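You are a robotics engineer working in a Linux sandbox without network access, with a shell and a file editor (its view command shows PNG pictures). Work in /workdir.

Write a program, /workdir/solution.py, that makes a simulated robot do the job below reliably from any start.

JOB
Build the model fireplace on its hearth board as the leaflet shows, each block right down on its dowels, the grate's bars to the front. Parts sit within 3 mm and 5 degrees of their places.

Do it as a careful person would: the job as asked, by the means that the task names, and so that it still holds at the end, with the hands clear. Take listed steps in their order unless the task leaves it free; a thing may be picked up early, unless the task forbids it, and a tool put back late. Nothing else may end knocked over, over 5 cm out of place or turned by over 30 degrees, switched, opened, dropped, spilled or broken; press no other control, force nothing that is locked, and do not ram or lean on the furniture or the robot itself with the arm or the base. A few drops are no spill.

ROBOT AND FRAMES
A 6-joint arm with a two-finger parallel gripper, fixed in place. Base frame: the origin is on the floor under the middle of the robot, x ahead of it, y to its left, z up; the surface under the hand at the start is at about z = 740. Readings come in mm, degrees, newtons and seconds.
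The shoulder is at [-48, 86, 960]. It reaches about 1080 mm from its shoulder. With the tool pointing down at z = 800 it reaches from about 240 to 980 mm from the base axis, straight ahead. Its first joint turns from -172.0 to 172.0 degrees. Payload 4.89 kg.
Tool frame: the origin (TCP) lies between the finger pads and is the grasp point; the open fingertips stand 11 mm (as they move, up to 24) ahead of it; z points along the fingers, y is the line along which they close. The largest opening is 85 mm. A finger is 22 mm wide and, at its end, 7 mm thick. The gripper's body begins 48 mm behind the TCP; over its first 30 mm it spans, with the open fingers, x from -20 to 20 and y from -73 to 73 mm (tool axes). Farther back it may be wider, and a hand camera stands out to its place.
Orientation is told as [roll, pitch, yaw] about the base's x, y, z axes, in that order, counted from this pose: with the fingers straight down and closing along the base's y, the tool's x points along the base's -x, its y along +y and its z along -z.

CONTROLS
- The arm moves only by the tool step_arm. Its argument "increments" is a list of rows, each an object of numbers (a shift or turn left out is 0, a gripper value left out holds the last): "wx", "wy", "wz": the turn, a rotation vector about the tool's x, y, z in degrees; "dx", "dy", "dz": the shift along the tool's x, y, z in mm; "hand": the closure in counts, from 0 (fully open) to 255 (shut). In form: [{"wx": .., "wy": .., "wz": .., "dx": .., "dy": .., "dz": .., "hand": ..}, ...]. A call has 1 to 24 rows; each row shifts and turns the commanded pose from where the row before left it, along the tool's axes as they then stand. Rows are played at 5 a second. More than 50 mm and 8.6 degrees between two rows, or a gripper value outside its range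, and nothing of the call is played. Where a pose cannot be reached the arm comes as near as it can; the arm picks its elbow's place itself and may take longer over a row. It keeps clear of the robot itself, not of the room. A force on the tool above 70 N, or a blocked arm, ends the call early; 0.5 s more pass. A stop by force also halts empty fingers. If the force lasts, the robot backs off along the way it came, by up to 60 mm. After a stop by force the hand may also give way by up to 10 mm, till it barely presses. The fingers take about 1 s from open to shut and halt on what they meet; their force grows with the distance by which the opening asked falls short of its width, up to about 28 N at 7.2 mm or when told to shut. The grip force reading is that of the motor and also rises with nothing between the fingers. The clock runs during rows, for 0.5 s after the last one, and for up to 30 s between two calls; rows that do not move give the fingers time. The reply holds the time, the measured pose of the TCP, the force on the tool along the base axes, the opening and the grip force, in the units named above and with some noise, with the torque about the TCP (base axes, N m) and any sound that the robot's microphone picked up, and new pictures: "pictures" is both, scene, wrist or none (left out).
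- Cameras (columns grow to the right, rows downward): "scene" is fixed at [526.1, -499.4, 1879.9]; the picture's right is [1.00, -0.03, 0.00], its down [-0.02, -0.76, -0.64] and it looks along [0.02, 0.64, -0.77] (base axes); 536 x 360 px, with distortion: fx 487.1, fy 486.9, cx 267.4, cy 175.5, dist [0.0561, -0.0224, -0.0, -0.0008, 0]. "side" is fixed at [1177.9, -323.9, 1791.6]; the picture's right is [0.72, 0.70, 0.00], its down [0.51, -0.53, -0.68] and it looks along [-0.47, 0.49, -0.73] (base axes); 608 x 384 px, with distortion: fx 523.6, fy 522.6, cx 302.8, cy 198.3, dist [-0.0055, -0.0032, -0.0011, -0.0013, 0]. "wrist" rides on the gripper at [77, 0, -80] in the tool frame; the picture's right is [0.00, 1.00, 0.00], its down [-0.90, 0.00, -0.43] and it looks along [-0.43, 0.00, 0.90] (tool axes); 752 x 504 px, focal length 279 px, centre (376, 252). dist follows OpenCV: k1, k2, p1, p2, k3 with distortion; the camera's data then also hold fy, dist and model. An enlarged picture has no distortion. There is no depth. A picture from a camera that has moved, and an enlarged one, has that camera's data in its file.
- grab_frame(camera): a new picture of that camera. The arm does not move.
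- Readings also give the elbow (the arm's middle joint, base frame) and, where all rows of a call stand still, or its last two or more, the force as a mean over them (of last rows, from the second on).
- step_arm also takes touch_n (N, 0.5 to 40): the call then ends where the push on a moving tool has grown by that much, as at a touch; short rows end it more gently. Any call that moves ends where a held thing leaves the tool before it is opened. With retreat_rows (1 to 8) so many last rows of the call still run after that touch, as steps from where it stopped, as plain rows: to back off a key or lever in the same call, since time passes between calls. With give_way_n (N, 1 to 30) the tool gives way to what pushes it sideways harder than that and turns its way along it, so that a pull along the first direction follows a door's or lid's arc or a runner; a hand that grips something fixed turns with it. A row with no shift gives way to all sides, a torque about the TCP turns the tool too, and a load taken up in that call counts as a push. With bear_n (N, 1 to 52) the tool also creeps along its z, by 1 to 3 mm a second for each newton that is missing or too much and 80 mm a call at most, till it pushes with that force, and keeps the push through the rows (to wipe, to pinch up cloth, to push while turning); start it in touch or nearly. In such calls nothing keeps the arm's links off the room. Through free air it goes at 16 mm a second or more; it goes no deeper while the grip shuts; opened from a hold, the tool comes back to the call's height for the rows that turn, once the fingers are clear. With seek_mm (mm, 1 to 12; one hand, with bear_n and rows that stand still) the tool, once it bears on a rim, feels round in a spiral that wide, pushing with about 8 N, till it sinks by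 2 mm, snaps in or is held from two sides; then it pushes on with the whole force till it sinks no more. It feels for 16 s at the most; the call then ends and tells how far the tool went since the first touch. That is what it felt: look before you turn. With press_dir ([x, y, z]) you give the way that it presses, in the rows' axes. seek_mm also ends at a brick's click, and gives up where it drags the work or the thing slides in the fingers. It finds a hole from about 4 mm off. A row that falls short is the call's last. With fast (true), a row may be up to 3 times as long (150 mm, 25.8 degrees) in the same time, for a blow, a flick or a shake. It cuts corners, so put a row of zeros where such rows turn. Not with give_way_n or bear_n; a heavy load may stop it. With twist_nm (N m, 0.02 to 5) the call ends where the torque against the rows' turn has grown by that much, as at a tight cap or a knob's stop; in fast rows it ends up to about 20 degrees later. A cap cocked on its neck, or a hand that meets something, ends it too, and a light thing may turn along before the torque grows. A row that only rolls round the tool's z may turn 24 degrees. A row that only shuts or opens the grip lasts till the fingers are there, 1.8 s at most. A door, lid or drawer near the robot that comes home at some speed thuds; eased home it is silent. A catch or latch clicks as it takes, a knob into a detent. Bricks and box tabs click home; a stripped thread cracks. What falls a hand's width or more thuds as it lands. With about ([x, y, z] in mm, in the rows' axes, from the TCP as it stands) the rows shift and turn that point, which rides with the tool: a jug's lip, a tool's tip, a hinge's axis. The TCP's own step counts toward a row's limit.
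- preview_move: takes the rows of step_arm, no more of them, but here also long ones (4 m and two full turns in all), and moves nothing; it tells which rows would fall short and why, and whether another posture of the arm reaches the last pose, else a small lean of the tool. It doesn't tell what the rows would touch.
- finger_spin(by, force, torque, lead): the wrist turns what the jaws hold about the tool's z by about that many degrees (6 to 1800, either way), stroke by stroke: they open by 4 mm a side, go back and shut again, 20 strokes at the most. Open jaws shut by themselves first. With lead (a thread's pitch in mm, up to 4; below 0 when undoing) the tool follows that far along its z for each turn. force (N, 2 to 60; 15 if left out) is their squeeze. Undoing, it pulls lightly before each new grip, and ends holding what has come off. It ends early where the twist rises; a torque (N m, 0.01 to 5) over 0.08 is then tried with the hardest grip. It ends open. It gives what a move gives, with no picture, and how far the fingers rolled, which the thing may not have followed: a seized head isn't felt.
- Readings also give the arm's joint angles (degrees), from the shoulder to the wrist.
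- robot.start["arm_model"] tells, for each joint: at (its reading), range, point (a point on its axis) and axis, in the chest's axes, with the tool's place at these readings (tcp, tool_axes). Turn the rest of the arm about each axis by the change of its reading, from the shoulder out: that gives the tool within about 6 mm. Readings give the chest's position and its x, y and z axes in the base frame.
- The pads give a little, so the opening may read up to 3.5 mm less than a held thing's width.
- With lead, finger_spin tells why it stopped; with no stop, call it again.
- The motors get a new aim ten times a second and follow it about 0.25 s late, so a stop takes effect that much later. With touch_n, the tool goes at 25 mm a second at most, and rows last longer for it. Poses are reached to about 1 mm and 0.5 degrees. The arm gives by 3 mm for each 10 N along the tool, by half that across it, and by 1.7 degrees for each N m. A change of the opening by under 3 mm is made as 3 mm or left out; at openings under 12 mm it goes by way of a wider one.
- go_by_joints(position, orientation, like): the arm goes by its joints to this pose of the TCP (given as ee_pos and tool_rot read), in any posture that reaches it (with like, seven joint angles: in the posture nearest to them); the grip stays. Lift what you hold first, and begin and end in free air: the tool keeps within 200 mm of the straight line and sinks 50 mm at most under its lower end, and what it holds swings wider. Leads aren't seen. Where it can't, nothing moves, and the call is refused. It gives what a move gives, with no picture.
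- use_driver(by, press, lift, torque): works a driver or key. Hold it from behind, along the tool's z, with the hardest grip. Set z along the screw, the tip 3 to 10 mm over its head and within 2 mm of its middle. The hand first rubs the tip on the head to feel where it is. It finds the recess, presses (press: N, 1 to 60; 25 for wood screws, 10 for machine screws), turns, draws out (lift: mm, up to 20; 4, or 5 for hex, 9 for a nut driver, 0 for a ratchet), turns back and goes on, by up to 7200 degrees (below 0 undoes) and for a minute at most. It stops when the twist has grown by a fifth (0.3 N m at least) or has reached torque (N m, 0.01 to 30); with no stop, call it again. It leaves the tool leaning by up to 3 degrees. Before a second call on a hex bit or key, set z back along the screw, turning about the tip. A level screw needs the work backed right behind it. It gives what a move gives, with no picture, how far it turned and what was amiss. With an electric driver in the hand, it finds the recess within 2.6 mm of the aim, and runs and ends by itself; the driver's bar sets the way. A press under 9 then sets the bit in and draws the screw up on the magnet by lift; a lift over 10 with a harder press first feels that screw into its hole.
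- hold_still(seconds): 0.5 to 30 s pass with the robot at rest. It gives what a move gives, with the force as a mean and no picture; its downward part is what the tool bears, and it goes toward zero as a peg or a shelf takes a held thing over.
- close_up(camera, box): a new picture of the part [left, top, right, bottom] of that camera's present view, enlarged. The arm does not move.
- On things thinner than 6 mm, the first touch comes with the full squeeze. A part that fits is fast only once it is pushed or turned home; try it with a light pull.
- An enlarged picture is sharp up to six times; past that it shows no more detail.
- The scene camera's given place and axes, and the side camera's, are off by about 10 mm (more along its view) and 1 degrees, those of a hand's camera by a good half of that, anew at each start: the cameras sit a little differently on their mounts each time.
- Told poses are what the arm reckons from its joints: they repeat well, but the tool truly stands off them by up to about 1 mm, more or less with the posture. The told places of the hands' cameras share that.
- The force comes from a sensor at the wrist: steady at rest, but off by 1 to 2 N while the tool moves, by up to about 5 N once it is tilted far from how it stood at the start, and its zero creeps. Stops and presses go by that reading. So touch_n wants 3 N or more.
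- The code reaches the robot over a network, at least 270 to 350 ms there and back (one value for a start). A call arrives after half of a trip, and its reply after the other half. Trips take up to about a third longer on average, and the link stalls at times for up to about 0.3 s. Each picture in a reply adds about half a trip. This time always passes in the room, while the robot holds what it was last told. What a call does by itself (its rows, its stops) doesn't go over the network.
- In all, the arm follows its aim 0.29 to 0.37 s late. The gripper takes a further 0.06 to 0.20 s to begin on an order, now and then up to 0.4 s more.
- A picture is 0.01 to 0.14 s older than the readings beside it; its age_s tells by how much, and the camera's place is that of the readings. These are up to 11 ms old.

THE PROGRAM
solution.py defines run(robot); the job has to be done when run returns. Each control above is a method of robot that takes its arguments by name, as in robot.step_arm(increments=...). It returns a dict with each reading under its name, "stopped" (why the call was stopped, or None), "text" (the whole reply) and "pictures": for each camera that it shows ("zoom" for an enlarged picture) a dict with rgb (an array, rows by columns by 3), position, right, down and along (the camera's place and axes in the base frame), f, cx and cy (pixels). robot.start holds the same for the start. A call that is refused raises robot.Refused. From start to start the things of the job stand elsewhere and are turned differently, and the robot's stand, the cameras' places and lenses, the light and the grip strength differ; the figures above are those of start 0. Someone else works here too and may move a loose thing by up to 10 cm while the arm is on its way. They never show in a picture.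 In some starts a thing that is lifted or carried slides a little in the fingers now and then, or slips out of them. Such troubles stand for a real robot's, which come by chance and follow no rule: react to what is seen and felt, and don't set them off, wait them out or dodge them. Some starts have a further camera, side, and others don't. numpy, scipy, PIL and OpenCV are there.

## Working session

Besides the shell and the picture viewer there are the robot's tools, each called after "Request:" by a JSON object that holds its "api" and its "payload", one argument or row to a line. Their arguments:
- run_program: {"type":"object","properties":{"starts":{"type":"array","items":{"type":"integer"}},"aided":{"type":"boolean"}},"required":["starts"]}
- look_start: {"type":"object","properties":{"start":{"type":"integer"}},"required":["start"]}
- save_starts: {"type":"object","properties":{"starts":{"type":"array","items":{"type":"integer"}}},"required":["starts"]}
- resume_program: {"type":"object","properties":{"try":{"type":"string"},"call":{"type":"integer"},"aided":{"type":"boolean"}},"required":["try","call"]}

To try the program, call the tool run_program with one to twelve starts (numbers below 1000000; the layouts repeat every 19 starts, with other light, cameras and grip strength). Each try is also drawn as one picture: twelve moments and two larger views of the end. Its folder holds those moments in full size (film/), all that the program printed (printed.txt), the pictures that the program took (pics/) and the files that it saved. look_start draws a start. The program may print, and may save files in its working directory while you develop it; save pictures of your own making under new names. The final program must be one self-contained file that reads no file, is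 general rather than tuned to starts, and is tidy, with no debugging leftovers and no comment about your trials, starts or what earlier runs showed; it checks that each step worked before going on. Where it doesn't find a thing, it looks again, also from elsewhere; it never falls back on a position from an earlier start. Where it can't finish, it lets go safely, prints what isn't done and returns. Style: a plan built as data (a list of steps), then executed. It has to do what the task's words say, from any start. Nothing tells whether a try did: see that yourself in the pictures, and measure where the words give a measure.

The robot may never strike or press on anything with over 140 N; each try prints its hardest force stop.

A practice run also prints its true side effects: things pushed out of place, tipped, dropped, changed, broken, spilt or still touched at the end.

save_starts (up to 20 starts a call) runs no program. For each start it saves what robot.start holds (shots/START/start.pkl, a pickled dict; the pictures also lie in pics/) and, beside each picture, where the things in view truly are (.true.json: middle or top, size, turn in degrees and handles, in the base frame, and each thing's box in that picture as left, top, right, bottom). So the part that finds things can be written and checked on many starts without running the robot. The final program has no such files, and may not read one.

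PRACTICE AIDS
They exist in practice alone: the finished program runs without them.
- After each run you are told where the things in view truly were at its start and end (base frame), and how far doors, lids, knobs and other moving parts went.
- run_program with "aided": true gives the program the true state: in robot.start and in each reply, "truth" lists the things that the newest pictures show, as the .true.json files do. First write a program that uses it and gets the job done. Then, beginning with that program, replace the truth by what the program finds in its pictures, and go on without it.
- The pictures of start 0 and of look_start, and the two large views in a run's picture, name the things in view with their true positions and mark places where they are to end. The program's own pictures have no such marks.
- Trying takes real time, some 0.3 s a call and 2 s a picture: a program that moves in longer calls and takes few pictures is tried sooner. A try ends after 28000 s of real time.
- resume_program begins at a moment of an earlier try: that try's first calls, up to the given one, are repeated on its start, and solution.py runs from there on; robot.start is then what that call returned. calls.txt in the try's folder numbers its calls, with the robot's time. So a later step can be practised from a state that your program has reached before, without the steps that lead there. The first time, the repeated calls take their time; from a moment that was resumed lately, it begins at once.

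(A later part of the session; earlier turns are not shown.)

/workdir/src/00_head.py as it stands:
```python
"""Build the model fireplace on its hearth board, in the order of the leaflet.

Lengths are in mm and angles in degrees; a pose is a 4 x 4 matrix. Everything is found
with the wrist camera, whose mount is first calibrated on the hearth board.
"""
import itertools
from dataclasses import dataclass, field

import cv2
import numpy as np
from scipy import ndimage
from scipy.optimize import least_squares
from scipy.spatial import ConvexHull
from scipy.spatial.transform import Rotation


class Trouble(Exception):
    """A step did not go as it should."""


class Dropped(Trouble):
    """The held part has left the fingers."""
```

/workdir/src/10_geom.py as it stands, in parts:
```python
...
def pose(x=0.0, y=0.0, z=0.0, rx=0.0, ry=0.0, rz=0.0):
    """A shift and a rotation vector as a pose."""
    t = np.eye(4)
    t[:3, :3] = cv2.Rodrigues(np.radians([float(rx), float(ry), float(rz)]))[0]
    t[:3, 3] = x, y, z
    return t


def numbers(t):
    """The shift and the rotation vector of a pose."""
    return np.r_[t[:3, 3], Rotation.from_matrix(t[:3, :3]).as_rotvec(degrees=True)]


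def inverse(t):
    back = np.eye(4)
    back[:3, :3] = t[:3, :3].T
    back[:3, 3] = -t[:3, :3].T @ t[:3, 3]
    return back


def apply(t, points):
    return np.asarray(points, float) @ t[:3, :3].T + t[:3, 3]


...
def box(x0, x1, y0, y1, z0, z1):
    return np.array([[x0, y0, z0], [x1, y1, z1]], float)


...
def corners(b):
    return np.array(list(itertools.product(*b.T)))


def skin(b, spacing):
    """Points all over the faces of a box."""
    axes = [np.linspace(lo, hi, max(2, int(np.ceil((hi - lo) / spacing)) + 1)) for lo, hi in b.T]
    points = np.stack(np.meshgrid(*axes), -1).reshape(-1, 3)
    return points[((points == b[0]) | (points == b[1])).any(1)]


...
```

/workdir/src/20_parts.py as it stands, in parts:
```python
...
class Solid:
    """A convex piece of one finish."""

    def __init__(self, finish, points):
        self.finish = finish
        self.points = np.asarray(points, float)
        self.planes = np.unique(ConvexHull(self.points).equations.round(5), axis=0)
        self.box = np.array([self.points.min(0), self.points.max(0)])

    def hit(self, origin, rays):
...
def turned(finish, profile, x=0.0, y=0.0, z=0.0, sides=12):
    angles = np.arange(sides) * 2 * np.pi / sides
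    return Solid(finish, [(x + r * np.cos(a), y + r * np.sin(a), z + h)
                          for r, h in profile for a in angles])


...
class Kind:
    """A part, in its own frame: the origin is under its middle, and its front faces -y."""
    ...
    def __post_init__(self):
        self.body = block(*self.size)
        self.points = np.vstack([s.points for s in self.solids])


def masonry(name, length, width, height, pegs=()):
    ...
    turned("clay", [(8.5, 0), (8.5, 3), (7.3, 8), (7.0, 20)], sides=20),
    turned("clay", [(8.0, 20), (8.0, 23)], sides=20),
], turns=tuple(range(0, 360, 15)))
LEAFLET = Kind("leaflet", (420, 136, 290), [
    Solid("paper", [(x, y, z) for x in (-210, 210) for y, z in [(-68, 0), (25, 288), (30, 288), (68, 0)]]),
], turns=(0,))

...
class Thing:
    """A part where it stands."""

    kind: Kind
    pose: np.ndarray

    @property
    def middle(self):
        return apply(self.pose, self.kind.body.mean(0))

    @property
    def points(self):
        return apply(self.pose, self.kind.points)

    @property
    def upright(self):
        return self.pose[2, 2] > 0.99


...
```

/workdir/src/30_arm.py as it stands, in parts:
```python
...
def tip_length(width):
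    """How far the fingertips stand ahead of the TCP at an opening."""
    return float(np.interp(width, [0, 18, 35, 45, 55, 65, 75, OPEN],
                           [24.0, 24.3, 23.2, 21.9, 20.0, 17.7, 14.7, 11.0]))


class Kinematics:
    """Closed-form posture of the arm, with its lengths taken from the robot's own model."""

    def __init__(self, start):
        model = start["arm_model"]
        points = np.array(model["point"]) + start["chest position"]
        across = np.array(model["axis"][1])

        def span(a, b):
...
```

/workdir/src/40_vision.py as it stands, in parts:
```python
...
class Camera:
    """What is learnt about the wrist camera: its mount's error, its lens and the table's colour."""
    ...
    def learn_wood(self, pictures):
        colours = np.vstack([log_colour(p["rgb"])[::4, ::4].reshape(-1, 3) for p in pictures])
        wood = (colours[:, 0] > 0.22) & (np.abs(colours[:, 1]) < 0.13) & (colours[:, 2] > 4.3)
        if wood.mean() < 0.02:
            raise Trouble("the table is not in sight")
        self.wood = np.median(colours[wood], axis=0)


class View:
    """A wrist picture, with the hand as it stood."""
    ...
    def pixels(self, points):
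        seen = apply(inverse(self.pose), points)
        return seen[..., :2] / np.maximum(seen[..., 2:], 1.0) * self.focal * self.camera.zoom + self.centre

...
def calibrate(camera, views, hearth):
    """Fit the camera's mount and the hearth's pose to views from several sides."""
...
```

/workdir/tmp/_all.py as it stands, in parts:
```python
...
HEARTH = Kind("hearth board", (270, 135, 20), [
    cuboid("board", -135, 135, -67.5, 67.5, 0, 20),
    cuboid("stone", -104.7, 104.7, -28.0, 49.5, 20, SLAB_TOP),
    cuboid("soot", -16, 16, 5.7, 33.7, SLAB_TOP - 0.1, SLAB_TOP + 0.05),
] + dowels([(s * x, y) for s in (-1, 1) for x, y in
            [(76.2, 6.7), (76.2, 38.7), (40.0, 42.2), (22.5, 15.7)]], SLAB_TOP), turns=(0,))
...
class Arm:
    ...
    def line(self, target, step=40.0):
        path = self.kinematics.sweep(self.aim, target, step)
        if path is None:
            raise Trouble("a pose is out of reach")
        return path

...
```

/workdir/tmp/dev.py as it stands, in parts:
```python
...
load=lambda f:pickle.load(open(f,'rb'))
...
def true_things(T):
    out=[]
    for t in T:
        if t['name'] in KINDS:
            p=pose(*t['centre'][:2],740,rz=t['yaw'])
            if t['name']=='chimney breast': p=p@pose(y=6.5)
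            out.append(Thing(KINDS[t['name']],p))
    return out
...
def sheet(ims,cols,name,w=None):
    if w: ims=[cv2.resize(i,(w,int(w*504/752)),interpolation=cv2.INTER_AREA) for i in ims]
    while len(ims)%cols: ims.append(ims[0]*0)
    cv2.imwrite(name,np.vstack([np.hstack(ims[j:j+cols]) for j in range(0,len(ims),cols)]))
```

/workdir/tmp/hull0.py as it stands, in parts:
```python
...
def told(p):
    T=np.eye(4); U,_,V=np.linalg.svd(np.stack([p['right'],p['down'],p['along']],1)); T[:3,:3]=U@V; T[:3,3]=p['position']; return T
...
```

View /workdir/tmp/lay.png

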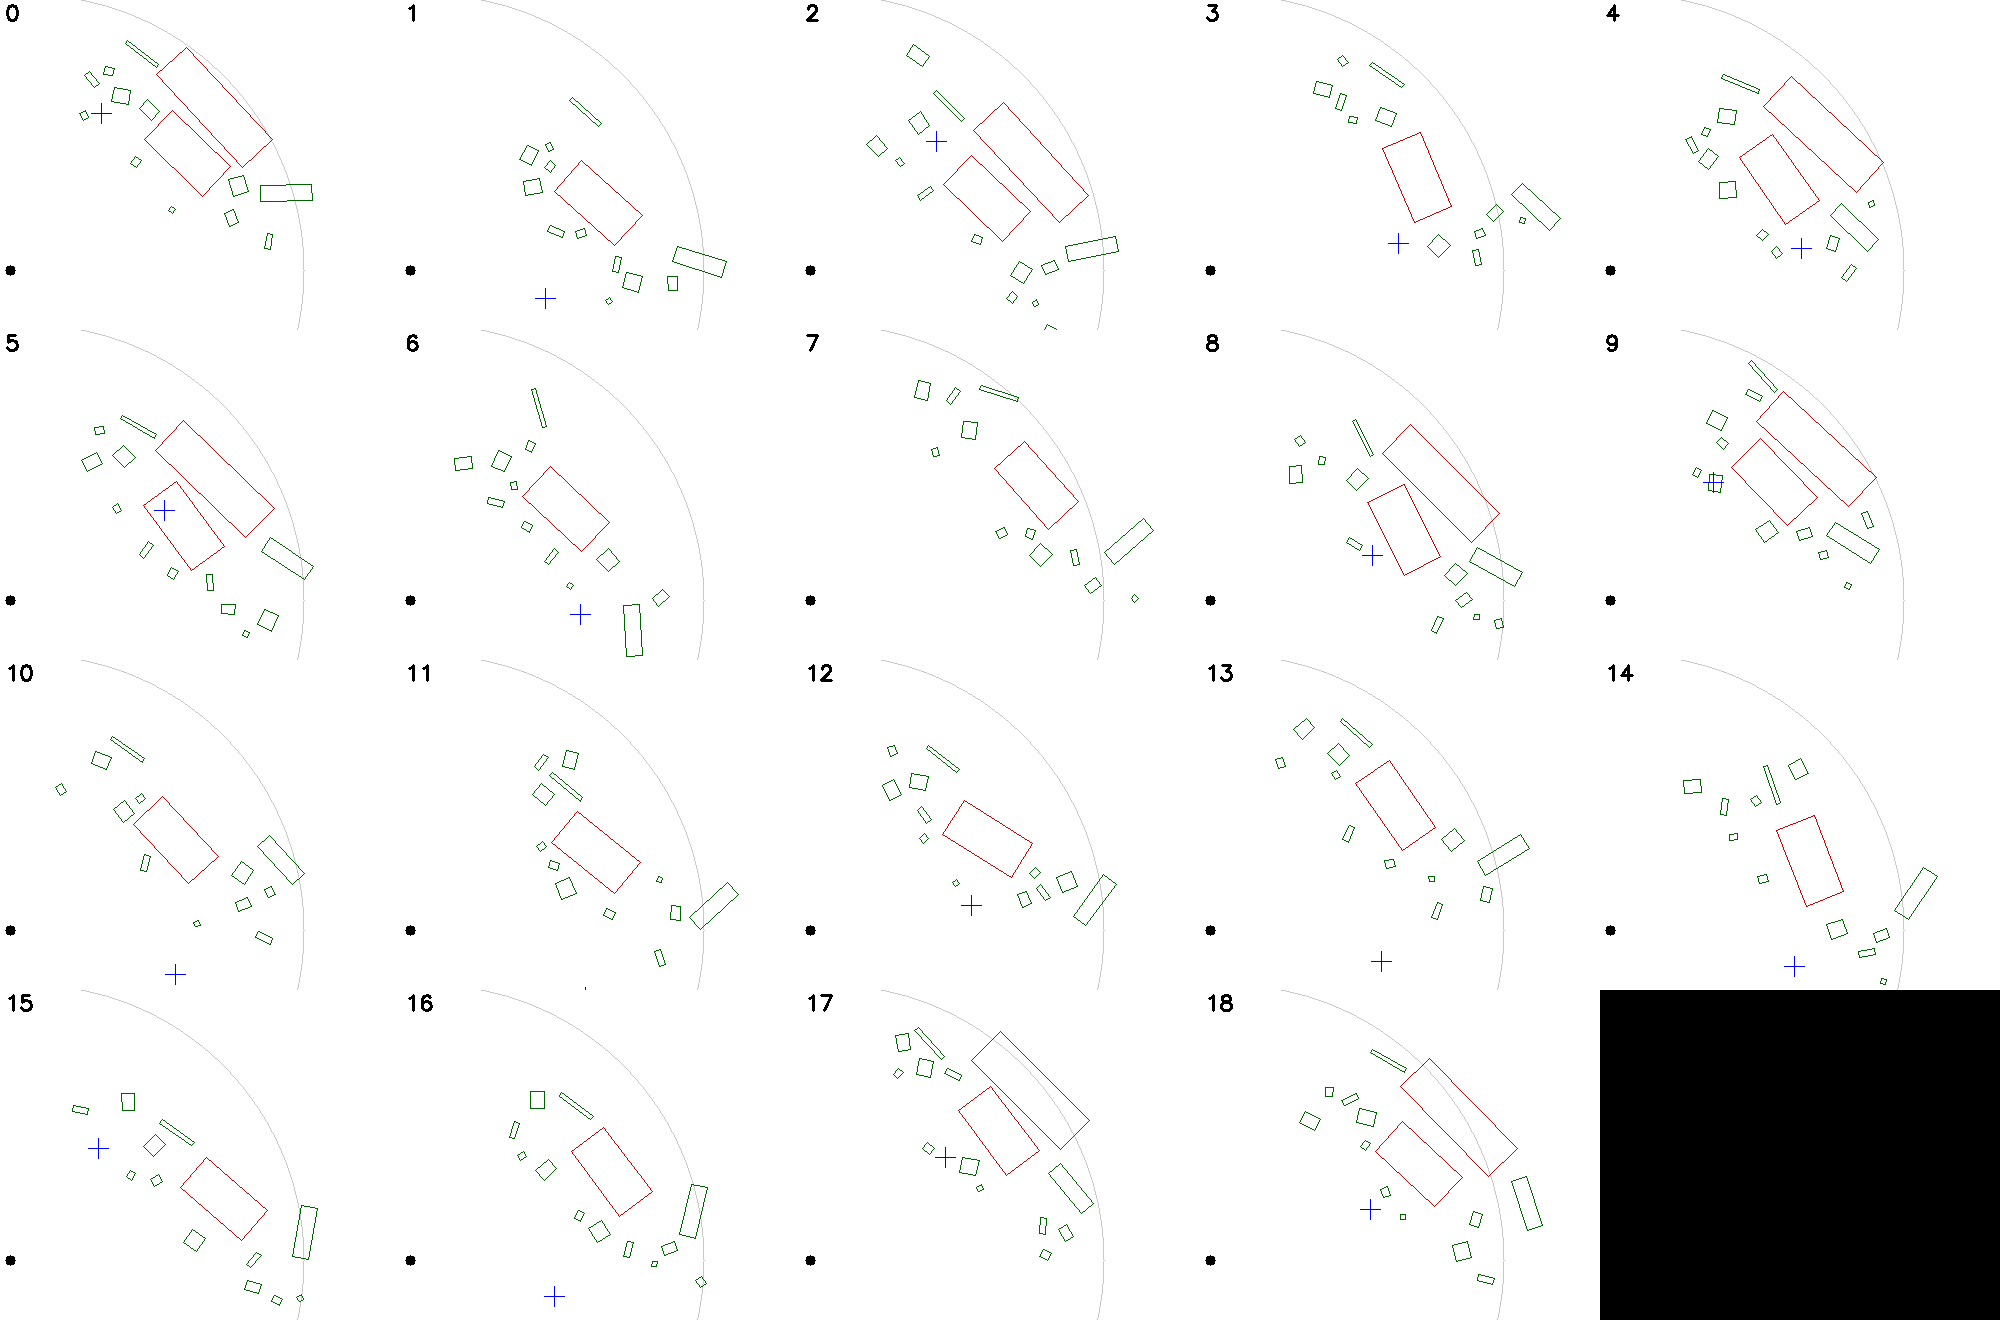

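View /workdir/start0/pics/000_scene.png

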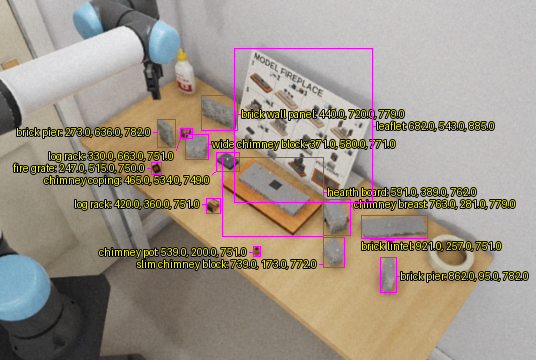

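```bash
cd /workdir && cat > tmp/s1.py <<'E'
exec(open('tmp/dev.py').read())
ims=[]
for s in (3,17):
    d=f'runs/007_start{s}/'
    for n in ['fan0','fan1','fan2','sur0','sur2','sur4','sur6','cal0']:
        ims.append(load(d+n+'.pkl')['rgb'][...,::-1])
sheet(ims,4,'tmp/a.png',500)
print(json.dumps(json.load(open('shots/0/pics/000_scene.true.json')))[:2500])
E
python3 tmp/s1.py
```

```text
{"time_s": 0.0, "things": [{"name": "hearth board", "centre": [591.0, 389.0, 762.0], "size": [270.0, 135.0, 44.0], "yaw": -44.0, "tilt": 0, "foot_top_z": [740.0, 784.0], "box": [222, 157, 323, 236]}, {"name": "log rack", "centre": [330.0, 663.0, 751.0], "size": [30.0, 25.0, 22.0], "yaw": 171.0, "tilt": 0, "foot_top_z": [740.0, 762.0], "box": [180, 128, 192, 138]}, {"name": "brick pier", "centre": [273.0, 636.0, 782.0], "size": [20.0, 53.0, 84.0], "yaw": 40.0, "tilt": 0, "foot_top_z": [740.0, 824.0], "box": [157, 119, 175, 147]}, {"name": "log rack", "centre": [420.0, 360.0, 751.0], "size": [30.0, 25.0, 22.0], "yaw": -128.0, "tilt": 0, "foot_top_z": [740.0, 762.0], "box": [206, 198, 220, 213]}, {"name": "brick pier", "centre": [862.0, 95.0, 782.0], "size": [20.0, 53.0, 84.0], "yaw": 170.0, "tilt": 0, "foot_top_z": [740.0, 824.0], "box": [380, 257, 396, 292]}, {"name": "fire grate", "centre": [247.0, 515.0, 750.0], "size": [26.0, 20.0, 21.0], "yaw": -63.0, "tilt": 0, "foot_top_z": [740.0, 761.0], "box": [151, 162, 161, 174]}, {"name": "chimney breast", "centre": [763.0, 281.0, 779.0], "size": [56.0, 52.0, 78.0], "yaw": 107.0, "tilt": 0, "foot_top_z": [740.0, 817.0], "box": [323, 199, 350, 235]}, {"name": "brick wall panel", "centre": [440.0, 720.0, 779.0], "size": [131.0, 14.0, 78.0], "yaw": -37.0, "tilt": 0, "foot_top_z": [740.0, 817.0], "box": [201, 95, 237, 130]}, {"name": "brick lintel",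 "centre": [921.0, 257.0, 751.0], "size": [172.0, 53.0, 22.0], "yaw": 1.0, "tilt": 0, "foot_top_z": [740.0, 762.0], "box": [361, 215, 427, 238]}, {"name": "wide chimney block", "centre": [371.0, 580.0, 771.0], "size": [56.0, 48.0, 63.0], "yaw": 170.0, "tilt": 0, "foot_top_z": [740.0, 803.0], "box": [185, 134, 208, 159]}, {"name": "slim chimney block", "centre": [739.0, 173.0, 772.0], "size": [46.0, 32.0, 63.0], "yaw": -69.0, "tilt": 0, "foot_top_z": [740.0, 803.0], "box": [323, 237, 344, 267]}, {"name": "chimney coping", "centre": [465.0, 534.0, 749.0], "size": [56.0, 42.0, 19.0], "yaw": -44.0, "tilt": 0, "foot_top_z": [740.0, 759.0], "box": [216, 152, 239, 171]}, {"name": "chimney pot", "centre": [539.0, 200.0, 751.0], "size": [17.0, 17.0, 23.0], "yaw": 52.0, "tilt": 0, "foot_top_z": [740.0, 763.0], "box": [253, 246, 260, 256]}, {"name": "leaflet", "centre": [682.0, 543.0, 885.0], "size": [420.0, 136.0, 290.0], "yaw": -47.0, "tilt": 0, "foot_top_z": [740.0, 1030.0], "box": [234, 48, 372, 202]}, {"name": "door lever", "centre": [-130.0, 609.0, 1021.0], "handles": [[-96.0,
```

View /workdir/tmp/a.png

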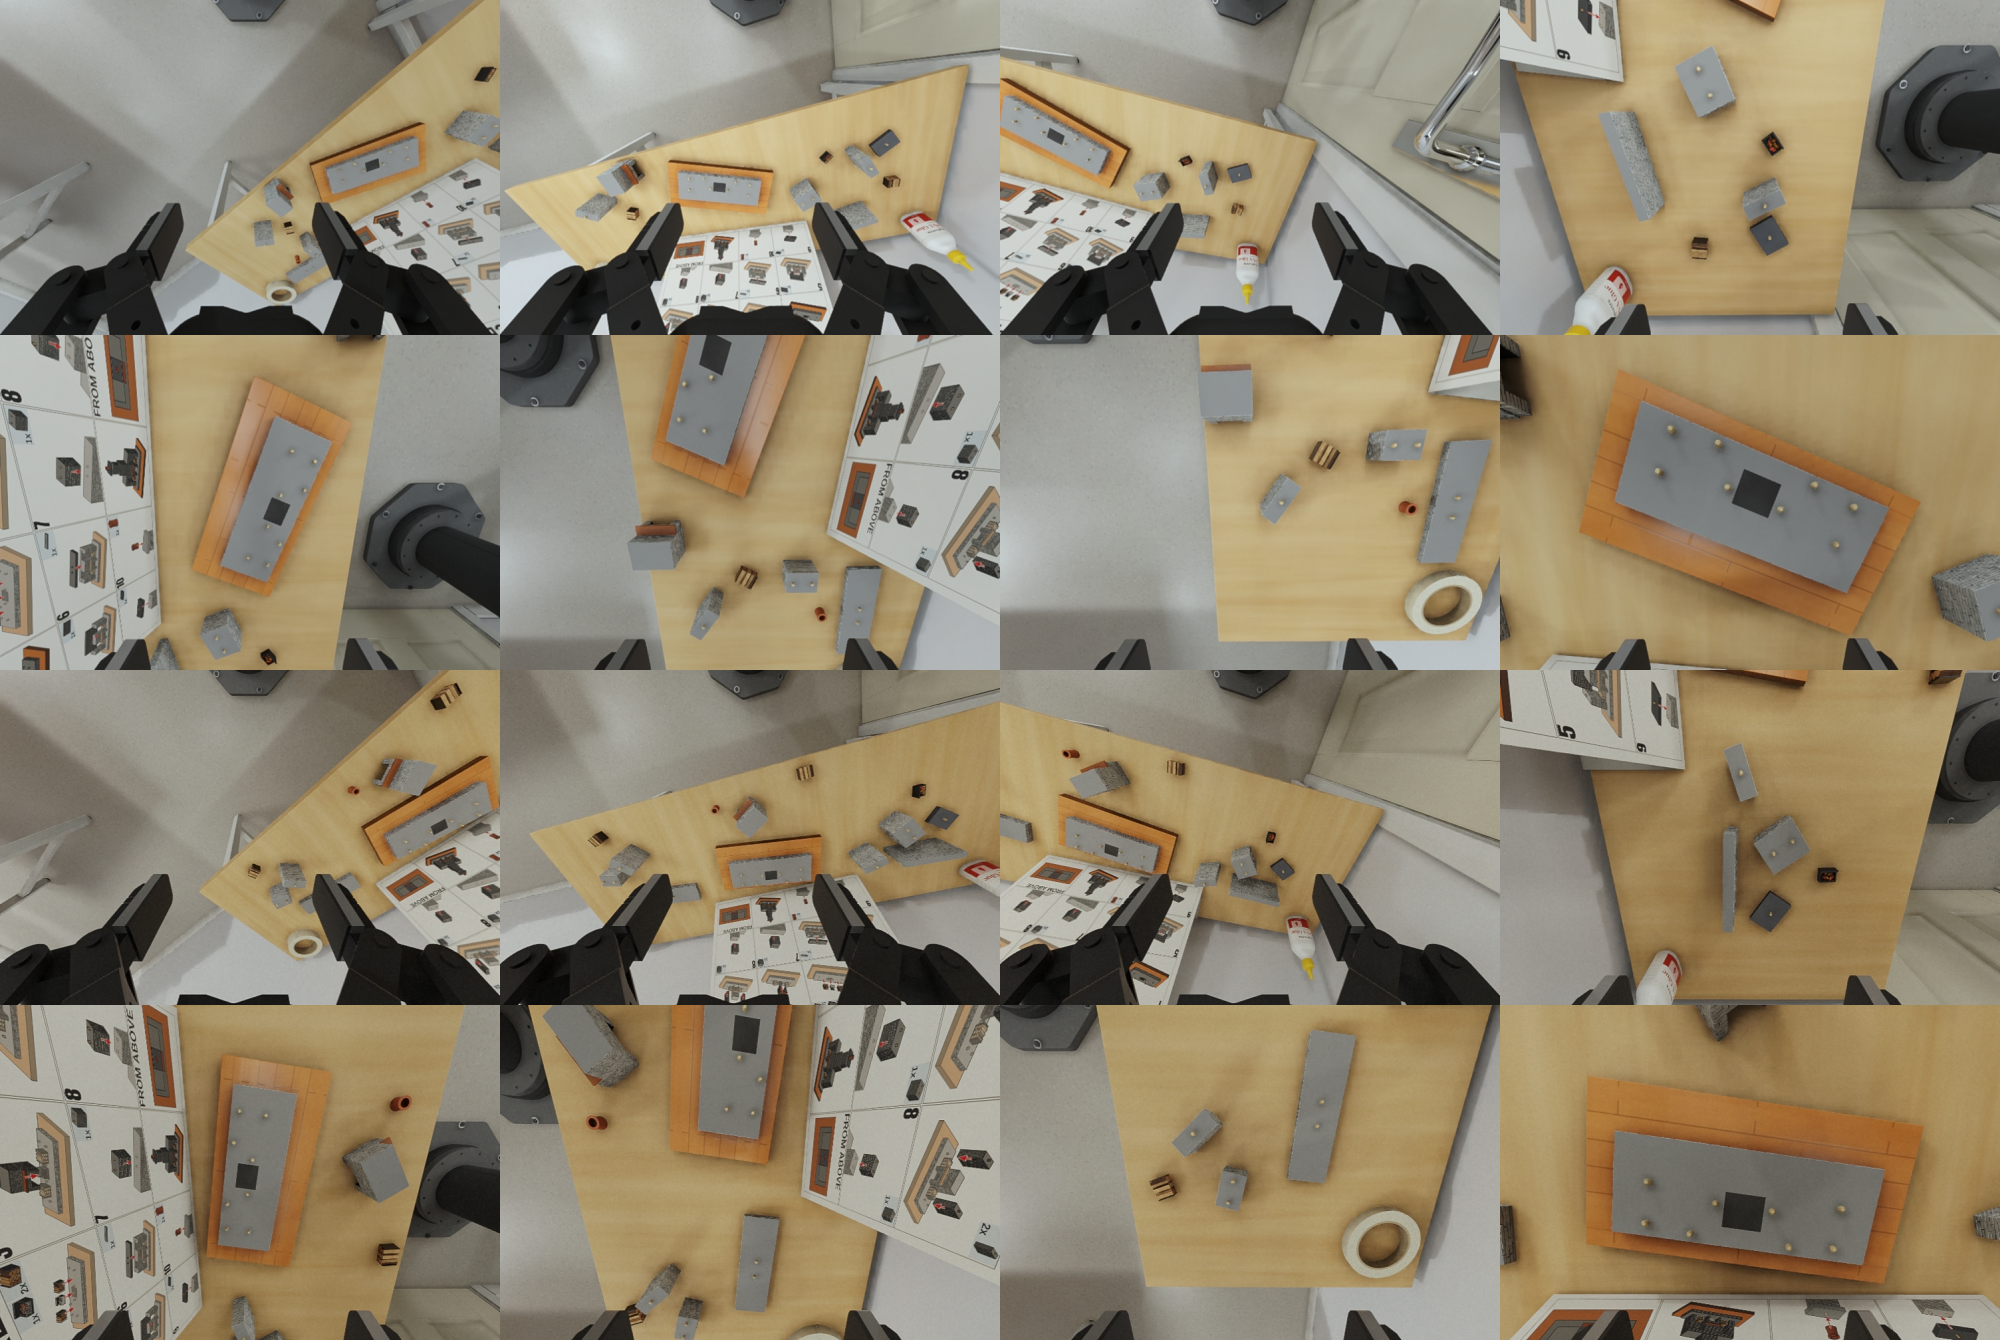

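```bash
cd /workdir && python3 - <<'E'
import re
s=open('src/10_geom.py').read()
a=s.index('def skin('); b=s.index('DOWN = ')
s=s[:a]+'''class Boxes:
    """A set of oriented boxes: the pose of each one's middle, and its half sizes."""

    def __init__(self, poses, halves):
        self.poses = np.reshape(poses, (-1, 4, 4))
        self.halves = np.reshape(halves, (-1, 3))

    @classmethod
    def of(cls, limits, frame=np.eye(4)):
        return cls(frame @ pose(*limits.mean(0)), (limits[1] - limits[0]) / 2)

    @classmethod
    def joined(cls, sets):
        return cls(np.vstack([s.poses for s in sets]), np.vstack([s.halves for s in sets]))

    def at(self, t):
        return Boxes(t @ self.poses, self.halves)

    def grown(self, margin):
        return Boxes(self.poses, self.halves + margin)

    def gap(self, other, far=30.0):
        """The least room between the two sets, by separating axes; negative where they overlap."""
        shift = self.poses[:, None, :3, 3] - other.poses[:, :3, 3]
        outside = np.abs(np.einsum("nmi,mij->nmj", shift, other.poses[:, :3, :3])) - other.halves
        i, j = np.nonzero(np.linalg.norm(np.maximum(outside, 0), axis=-1)
                          < np.linalg.norm(self.halves, axis=1)[:, None] + far)
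        if not len(i):
            return far
        a, b = self.poses[i, :3, :3], other.poses[j, :3, :3]
        own, theirs = a.transpose(0, 2, 1), b.transpose(0, 2, 1)
        axes = np.hstack([own, theirs, np.cross(own[:, :, None], theirs[:, None]).reshape(-1, 9, 3)])
        lengths = np.linalg.norm(axes, axis=-1)
        gaps = (np.abs(axes @ shift[i, j, :, None]) - np.abs(axes @ a) @ self.halves[i, :, None]
                - np.abs(axes @ b) @ other.halves[j, :, None])[..., 0] / np.maximum(lengths, 1e-3)
        return min(far, float(np.where(lengths > 1e-3, gaps, -np.inf).max(1).min()))


'''+s[b:]
open('src/10_geom.py','w').write(s)

s=open('src/20_parts.py').read()
s=s.replace('''    def __init__(self, finish, points):
        self.finish = finish
        self.points = np.asarray(points, float)
        self.planes = np.unique(ConvexHull(self.points).equations.round(5), axis=0)
        self.box = np.array([self.points.min(0), self.points.max(0)])
''','''    def __init__(self, finish, points, frame=np.eye(4)):
        self.finish = finish
        self.points = apply(frame, points)
        self.planes = np.unique(ConvexHull(self.points).equations.round(5), axis=0)
        self.boxes = Boxes.of(np.array([np.min(points, 0), np.max(points, 0)]), frame)
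''')
s=s.replace('''        self.points = np.vstack([s.points for s in self.solids])
''','''        self.points = np.vstack([s.points for s in self.solids])
        self.boxes = Boxes.joined([s.boxes for s in self.solids])
''')
s=s.replace('''    Solid("paper", [(x, y, z) for x in (-210, 210) for y, z in [(-68, 0), (25, 288), (30, 288), (68, 0)]]),
''','''    Solid("paper", corners(box(-210, 210, 0, 3, 0, 303)), pose(y=-68, rx=-18)),
    Solid("paper", corners(box(-210, 210, -3, 0, 0, 291)), pose(y=68, rx=8)),
''')
s=s.replace('''    @property
    def upright(self):''','''    @property
    def boxes(self):
        return self.kind.boxes.at(self.pose)

    @property
    def upright(self):''')
s=s.replace('turned("clay", [(8.0, 20), (8.0, 23)], sides=20)','turned("clay", [(8.4, 20), (8.4, 23)], sides=20)')
open('src/20_parts.py','w').write(s)

s=open('src/30_arm.py').read()
s=s.replace('''class Kinematics:''','''@functools.lru_cache(maxsize=None)
def hand_shape(shut, wide):
    """The gripper and its camera in the tool's frame, as the fingers go between two openings."""
    tip, back, inner, outer = tip_length(shut), tip_length(wide), shut / 2, wide / 2
    finger = [box(-11, 11, inner, outer + 7.5, back - 20, tip),
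              box(-11, 11, inner, outer + 13, back - 37, tip - 20),
              box(-20, 20, inner, outer + 31, -60, tip - 37)]
    body = [box(-24, 24, -77, 77, -110, -48), box(-66, 46, -46, 46, -290, -78),
            box(50, 100, -22, 22, -130, -62)]
    fingers = [Solid("hand", corners(b), pose(rz=turn)) for b in finger for turn in (0, 180)]
    return Kind("hand", (0, 0, 0), fingers + [Solid("hand", corners(b)) for b in body])


class Kinematics:''')
open('src/30_arm.py','w').write(s)
s=open('src/00_head.py').read()
s=s.replace('import itertools','import functools\nimport itertools')
open('src/00_head.py','w').write(s)
E
cat > tmp/s2.py <<'E'
exec(open('tmp/dev.py').read())
st=load('shots/0/start.pkl'); print(st['arm_model'])
cam=Camera(mount=pose(0.22,-2.09,-11.8,0.29,0.09,-0.23),zoom=.996); cam.learn_wood([load(f'runs/007_start0/fan{j}.pkl') for j in range(3)])
h=load('runs/006_start0/held.pkl'); print(type(h), h.keys() if isinstance(h,dict) else len(h))
ims=[]
p=load('runs/007_start0/fan0.pkl')
def draw(p,at,w):
    v=View(cam,p); im=np.ascontiguousarray(p['rgb'][...,::-1]).copy(); im=(255*(im/255)**0.5).astype('u1')
    for s in hand_shape(w,w).solids[:7]:
        cv2.polylines(im,[(cv2.convexHull(v.pixels(apply(at,s.points)).astype('f4'))*16).astype(int)],True,(255,255,0),1,cv2.LINE_AA,4)
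    return im
ims.append(draw(p,p['at'],85))
rel=inverse(p['at'])@View(cam,p).told; print(numbers(rel))
hp=h if 'rgb' in h else list(h['pictures'].values())[0]
ims.append(draw(hp,View(cam,hp).told@inverse(rel),46))
sheet(ims,2,'tmp/a.png',1000)
E
python3 tmp/s2.py
```

```text
{'at': [51.34, 10.01, 0.0, 90.28, 100.32, 90.03, 51.29], 'range': [[-170.0, 170.0], [-95.0, 112.0], [0.0, 0.0], [2.0, 164.0], [-66.0, 273.0], [-170.0, 170.0], [-175.0, 175.0]], 'point': [[60.0, 0.0, 0.0], [-47.8, 86.2, 0.0], [-47.8, 86.2, 0.0], [100.7, 62.1, 418.5], [341.6, 363.2, 348.5], [242.5, 442.6, 348.5], [305.0, 520.7, 248.5]], 'axis': [[0.0, 0.0, 1.0], [-0.7809, 0.6247, 0.0], [0.0, 0.0, 0.0], [-0.7809, 0.6247, 0.0], [0.7809, -0.6247, 0.0], [-0.6247, -0.7809, -0.0003], [0.0007, -0.0001, -1.0]], 'slides': [False, False, False, False, False, False, False], 'tcp': [305.1, 520.7, 106.4], 'tool_axes': [[-1.0, -0.0008, -0.0007], [-0.0008, 1.0, -0.0001], [0.0007, -0.0001, -1.0]]}
<class 'dict'> dict_keys(['position', 'right', 'down', 'along', 'f', 'cx', 'cy', 'age_s', 'rgb', 'read'])
[ 75.3   -0.23 -81.4  -19.88 -20.17  88.39]
```

View /workdir/tmp/a.png

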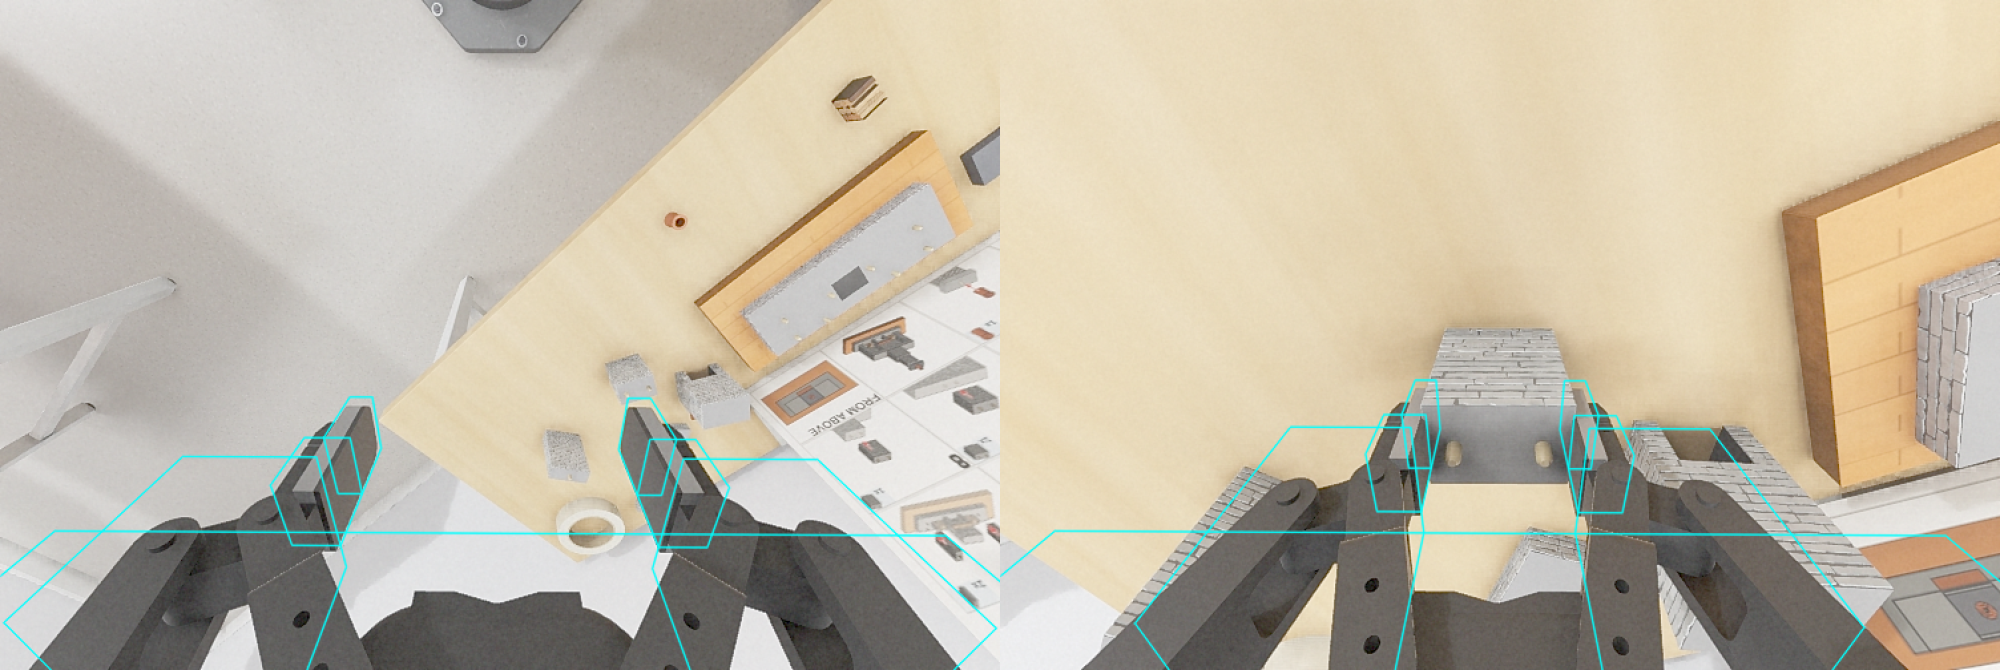

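```bash
cd /workdir && cat > tmp/s2.py <<'E'
exec(open('tmp/dev.py').read())
ims=[]; cams={}
for s in (0,1,3,6,9,11,17):
    d=f'runs/007_start{s}/'; cam=Camera(); cam.learn_wood([load(d+f'fan{j}.pkl') for j in range(3)])
    V=[View(cam,load(d+f'cal{j}.pkl')) for j in range(6)]; T=true_things(load(d+'truth.pkl'))
    h,q=calibrate(cam,V,Thing(HEARTH,T[0].pose@pose(4,-4,0,rz=2))); cams[s]=cam
    p=load(d+'fan0.pkl'); v=View(cam,p)
    print(s,numbers(cam.mount),round(cam.zoom,4),numbers(inverse(T[0].pose)@h.pose),round(q,2),numbers(inverse(p['at'])@v.pose))
    im=np.ascontiguousarray(p['rgb'][...,::-1]).copy(); im=(255*(im/255)**0.5).astype('u1')
    k=5; x0,y0=200,285; im=cv2.resize(im[y0:y0+110,x0:x0+100],None,fx=k,fy=k,interpolation=cv2.INTER_CUBIC)
    c=corners(box(-11,11,42.6,50.1,-26.5,11))*[1,-1,1]; px=(v.pixels(apply(p['at'],c))-[x0,y0]+.5)*k-.5
    for i in range(8):
        for j in range(i):
            if (c[i]!=c[j]).sum()==1: cv2.line(im,tuple(px[i].astype(int)),tuple(px[j].astype(int)),(255,255,0),1,cv2.LINE_AA)
    ims.append(im)
pickle.dump({s:(c.mount,c.zoom,c.wood) for s,c in cams.items()},open('tmp/cams.pkl','wb'))
sheet(ims,4,'tmp/a.png')
E
python3 tmp/s2.py
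```

```text
0 [  0.53  -2.62 -11.54   0.23   0.03  -0.2 ] 0.9986 [-0.58 -0.12 -0.13  0.    0.   -0.23] 0.8 [ 82.64   0.34 -90.68 -19.69 -19.99  88.22]
1 [ 0.37 -3.98 -1.7  -0.31 -0.3  -0.08] 0.9967 [-0.8   0.78  0.29  0.    0.    0.01] 0.69 [ 80.02  -0.22 -80.42 -20.25 -20.34  88.35]
3 [ 1.62 -3.11 -4.31 -0.66  0.23 -0.2 ] 0.9975 [-0.49 -0.41 -0.09  0.    0.    0.86] 0.76 [ 80.32   1.46 -83.49 -20.46 -20.36  87.91]
6 [ 3.66 -4.7  10.89 -0.22 -0.06  0.43] 0.9937 [-0.28  0.1  -0.22  0.    0.   -0.34] 0.73 [ 75.32   3.33 -69.58 -20.23 -20.08  88.8 ]
9 [-2.24  4.64  0.6  -0.15  0.68  0.46] 0.9956 [-0.33 -0.01  0.09  0.    0.   -0.62] 0.79 [ 71.46  -2.44 -82.35 -20.7  -19.56  88.72]
11 [ 0.85 -2.4   0.63 -0.04 -0.13  0.55] 0.996 [-0.16  0.28 -0.09  0.    0.   -0.1 ] 0.8 [ 77.7    0.07 -80.   -20.11 -19.92  88.91]
17 [ 4.54  1.55  5.47  0.87  0.16 -0.32] 0.9951 [0.14 0.68 0.3  0.   0.   0.56] 0.74 [ 72.15   4.51 -76.83 -19.37 -19.39  88.04]
```

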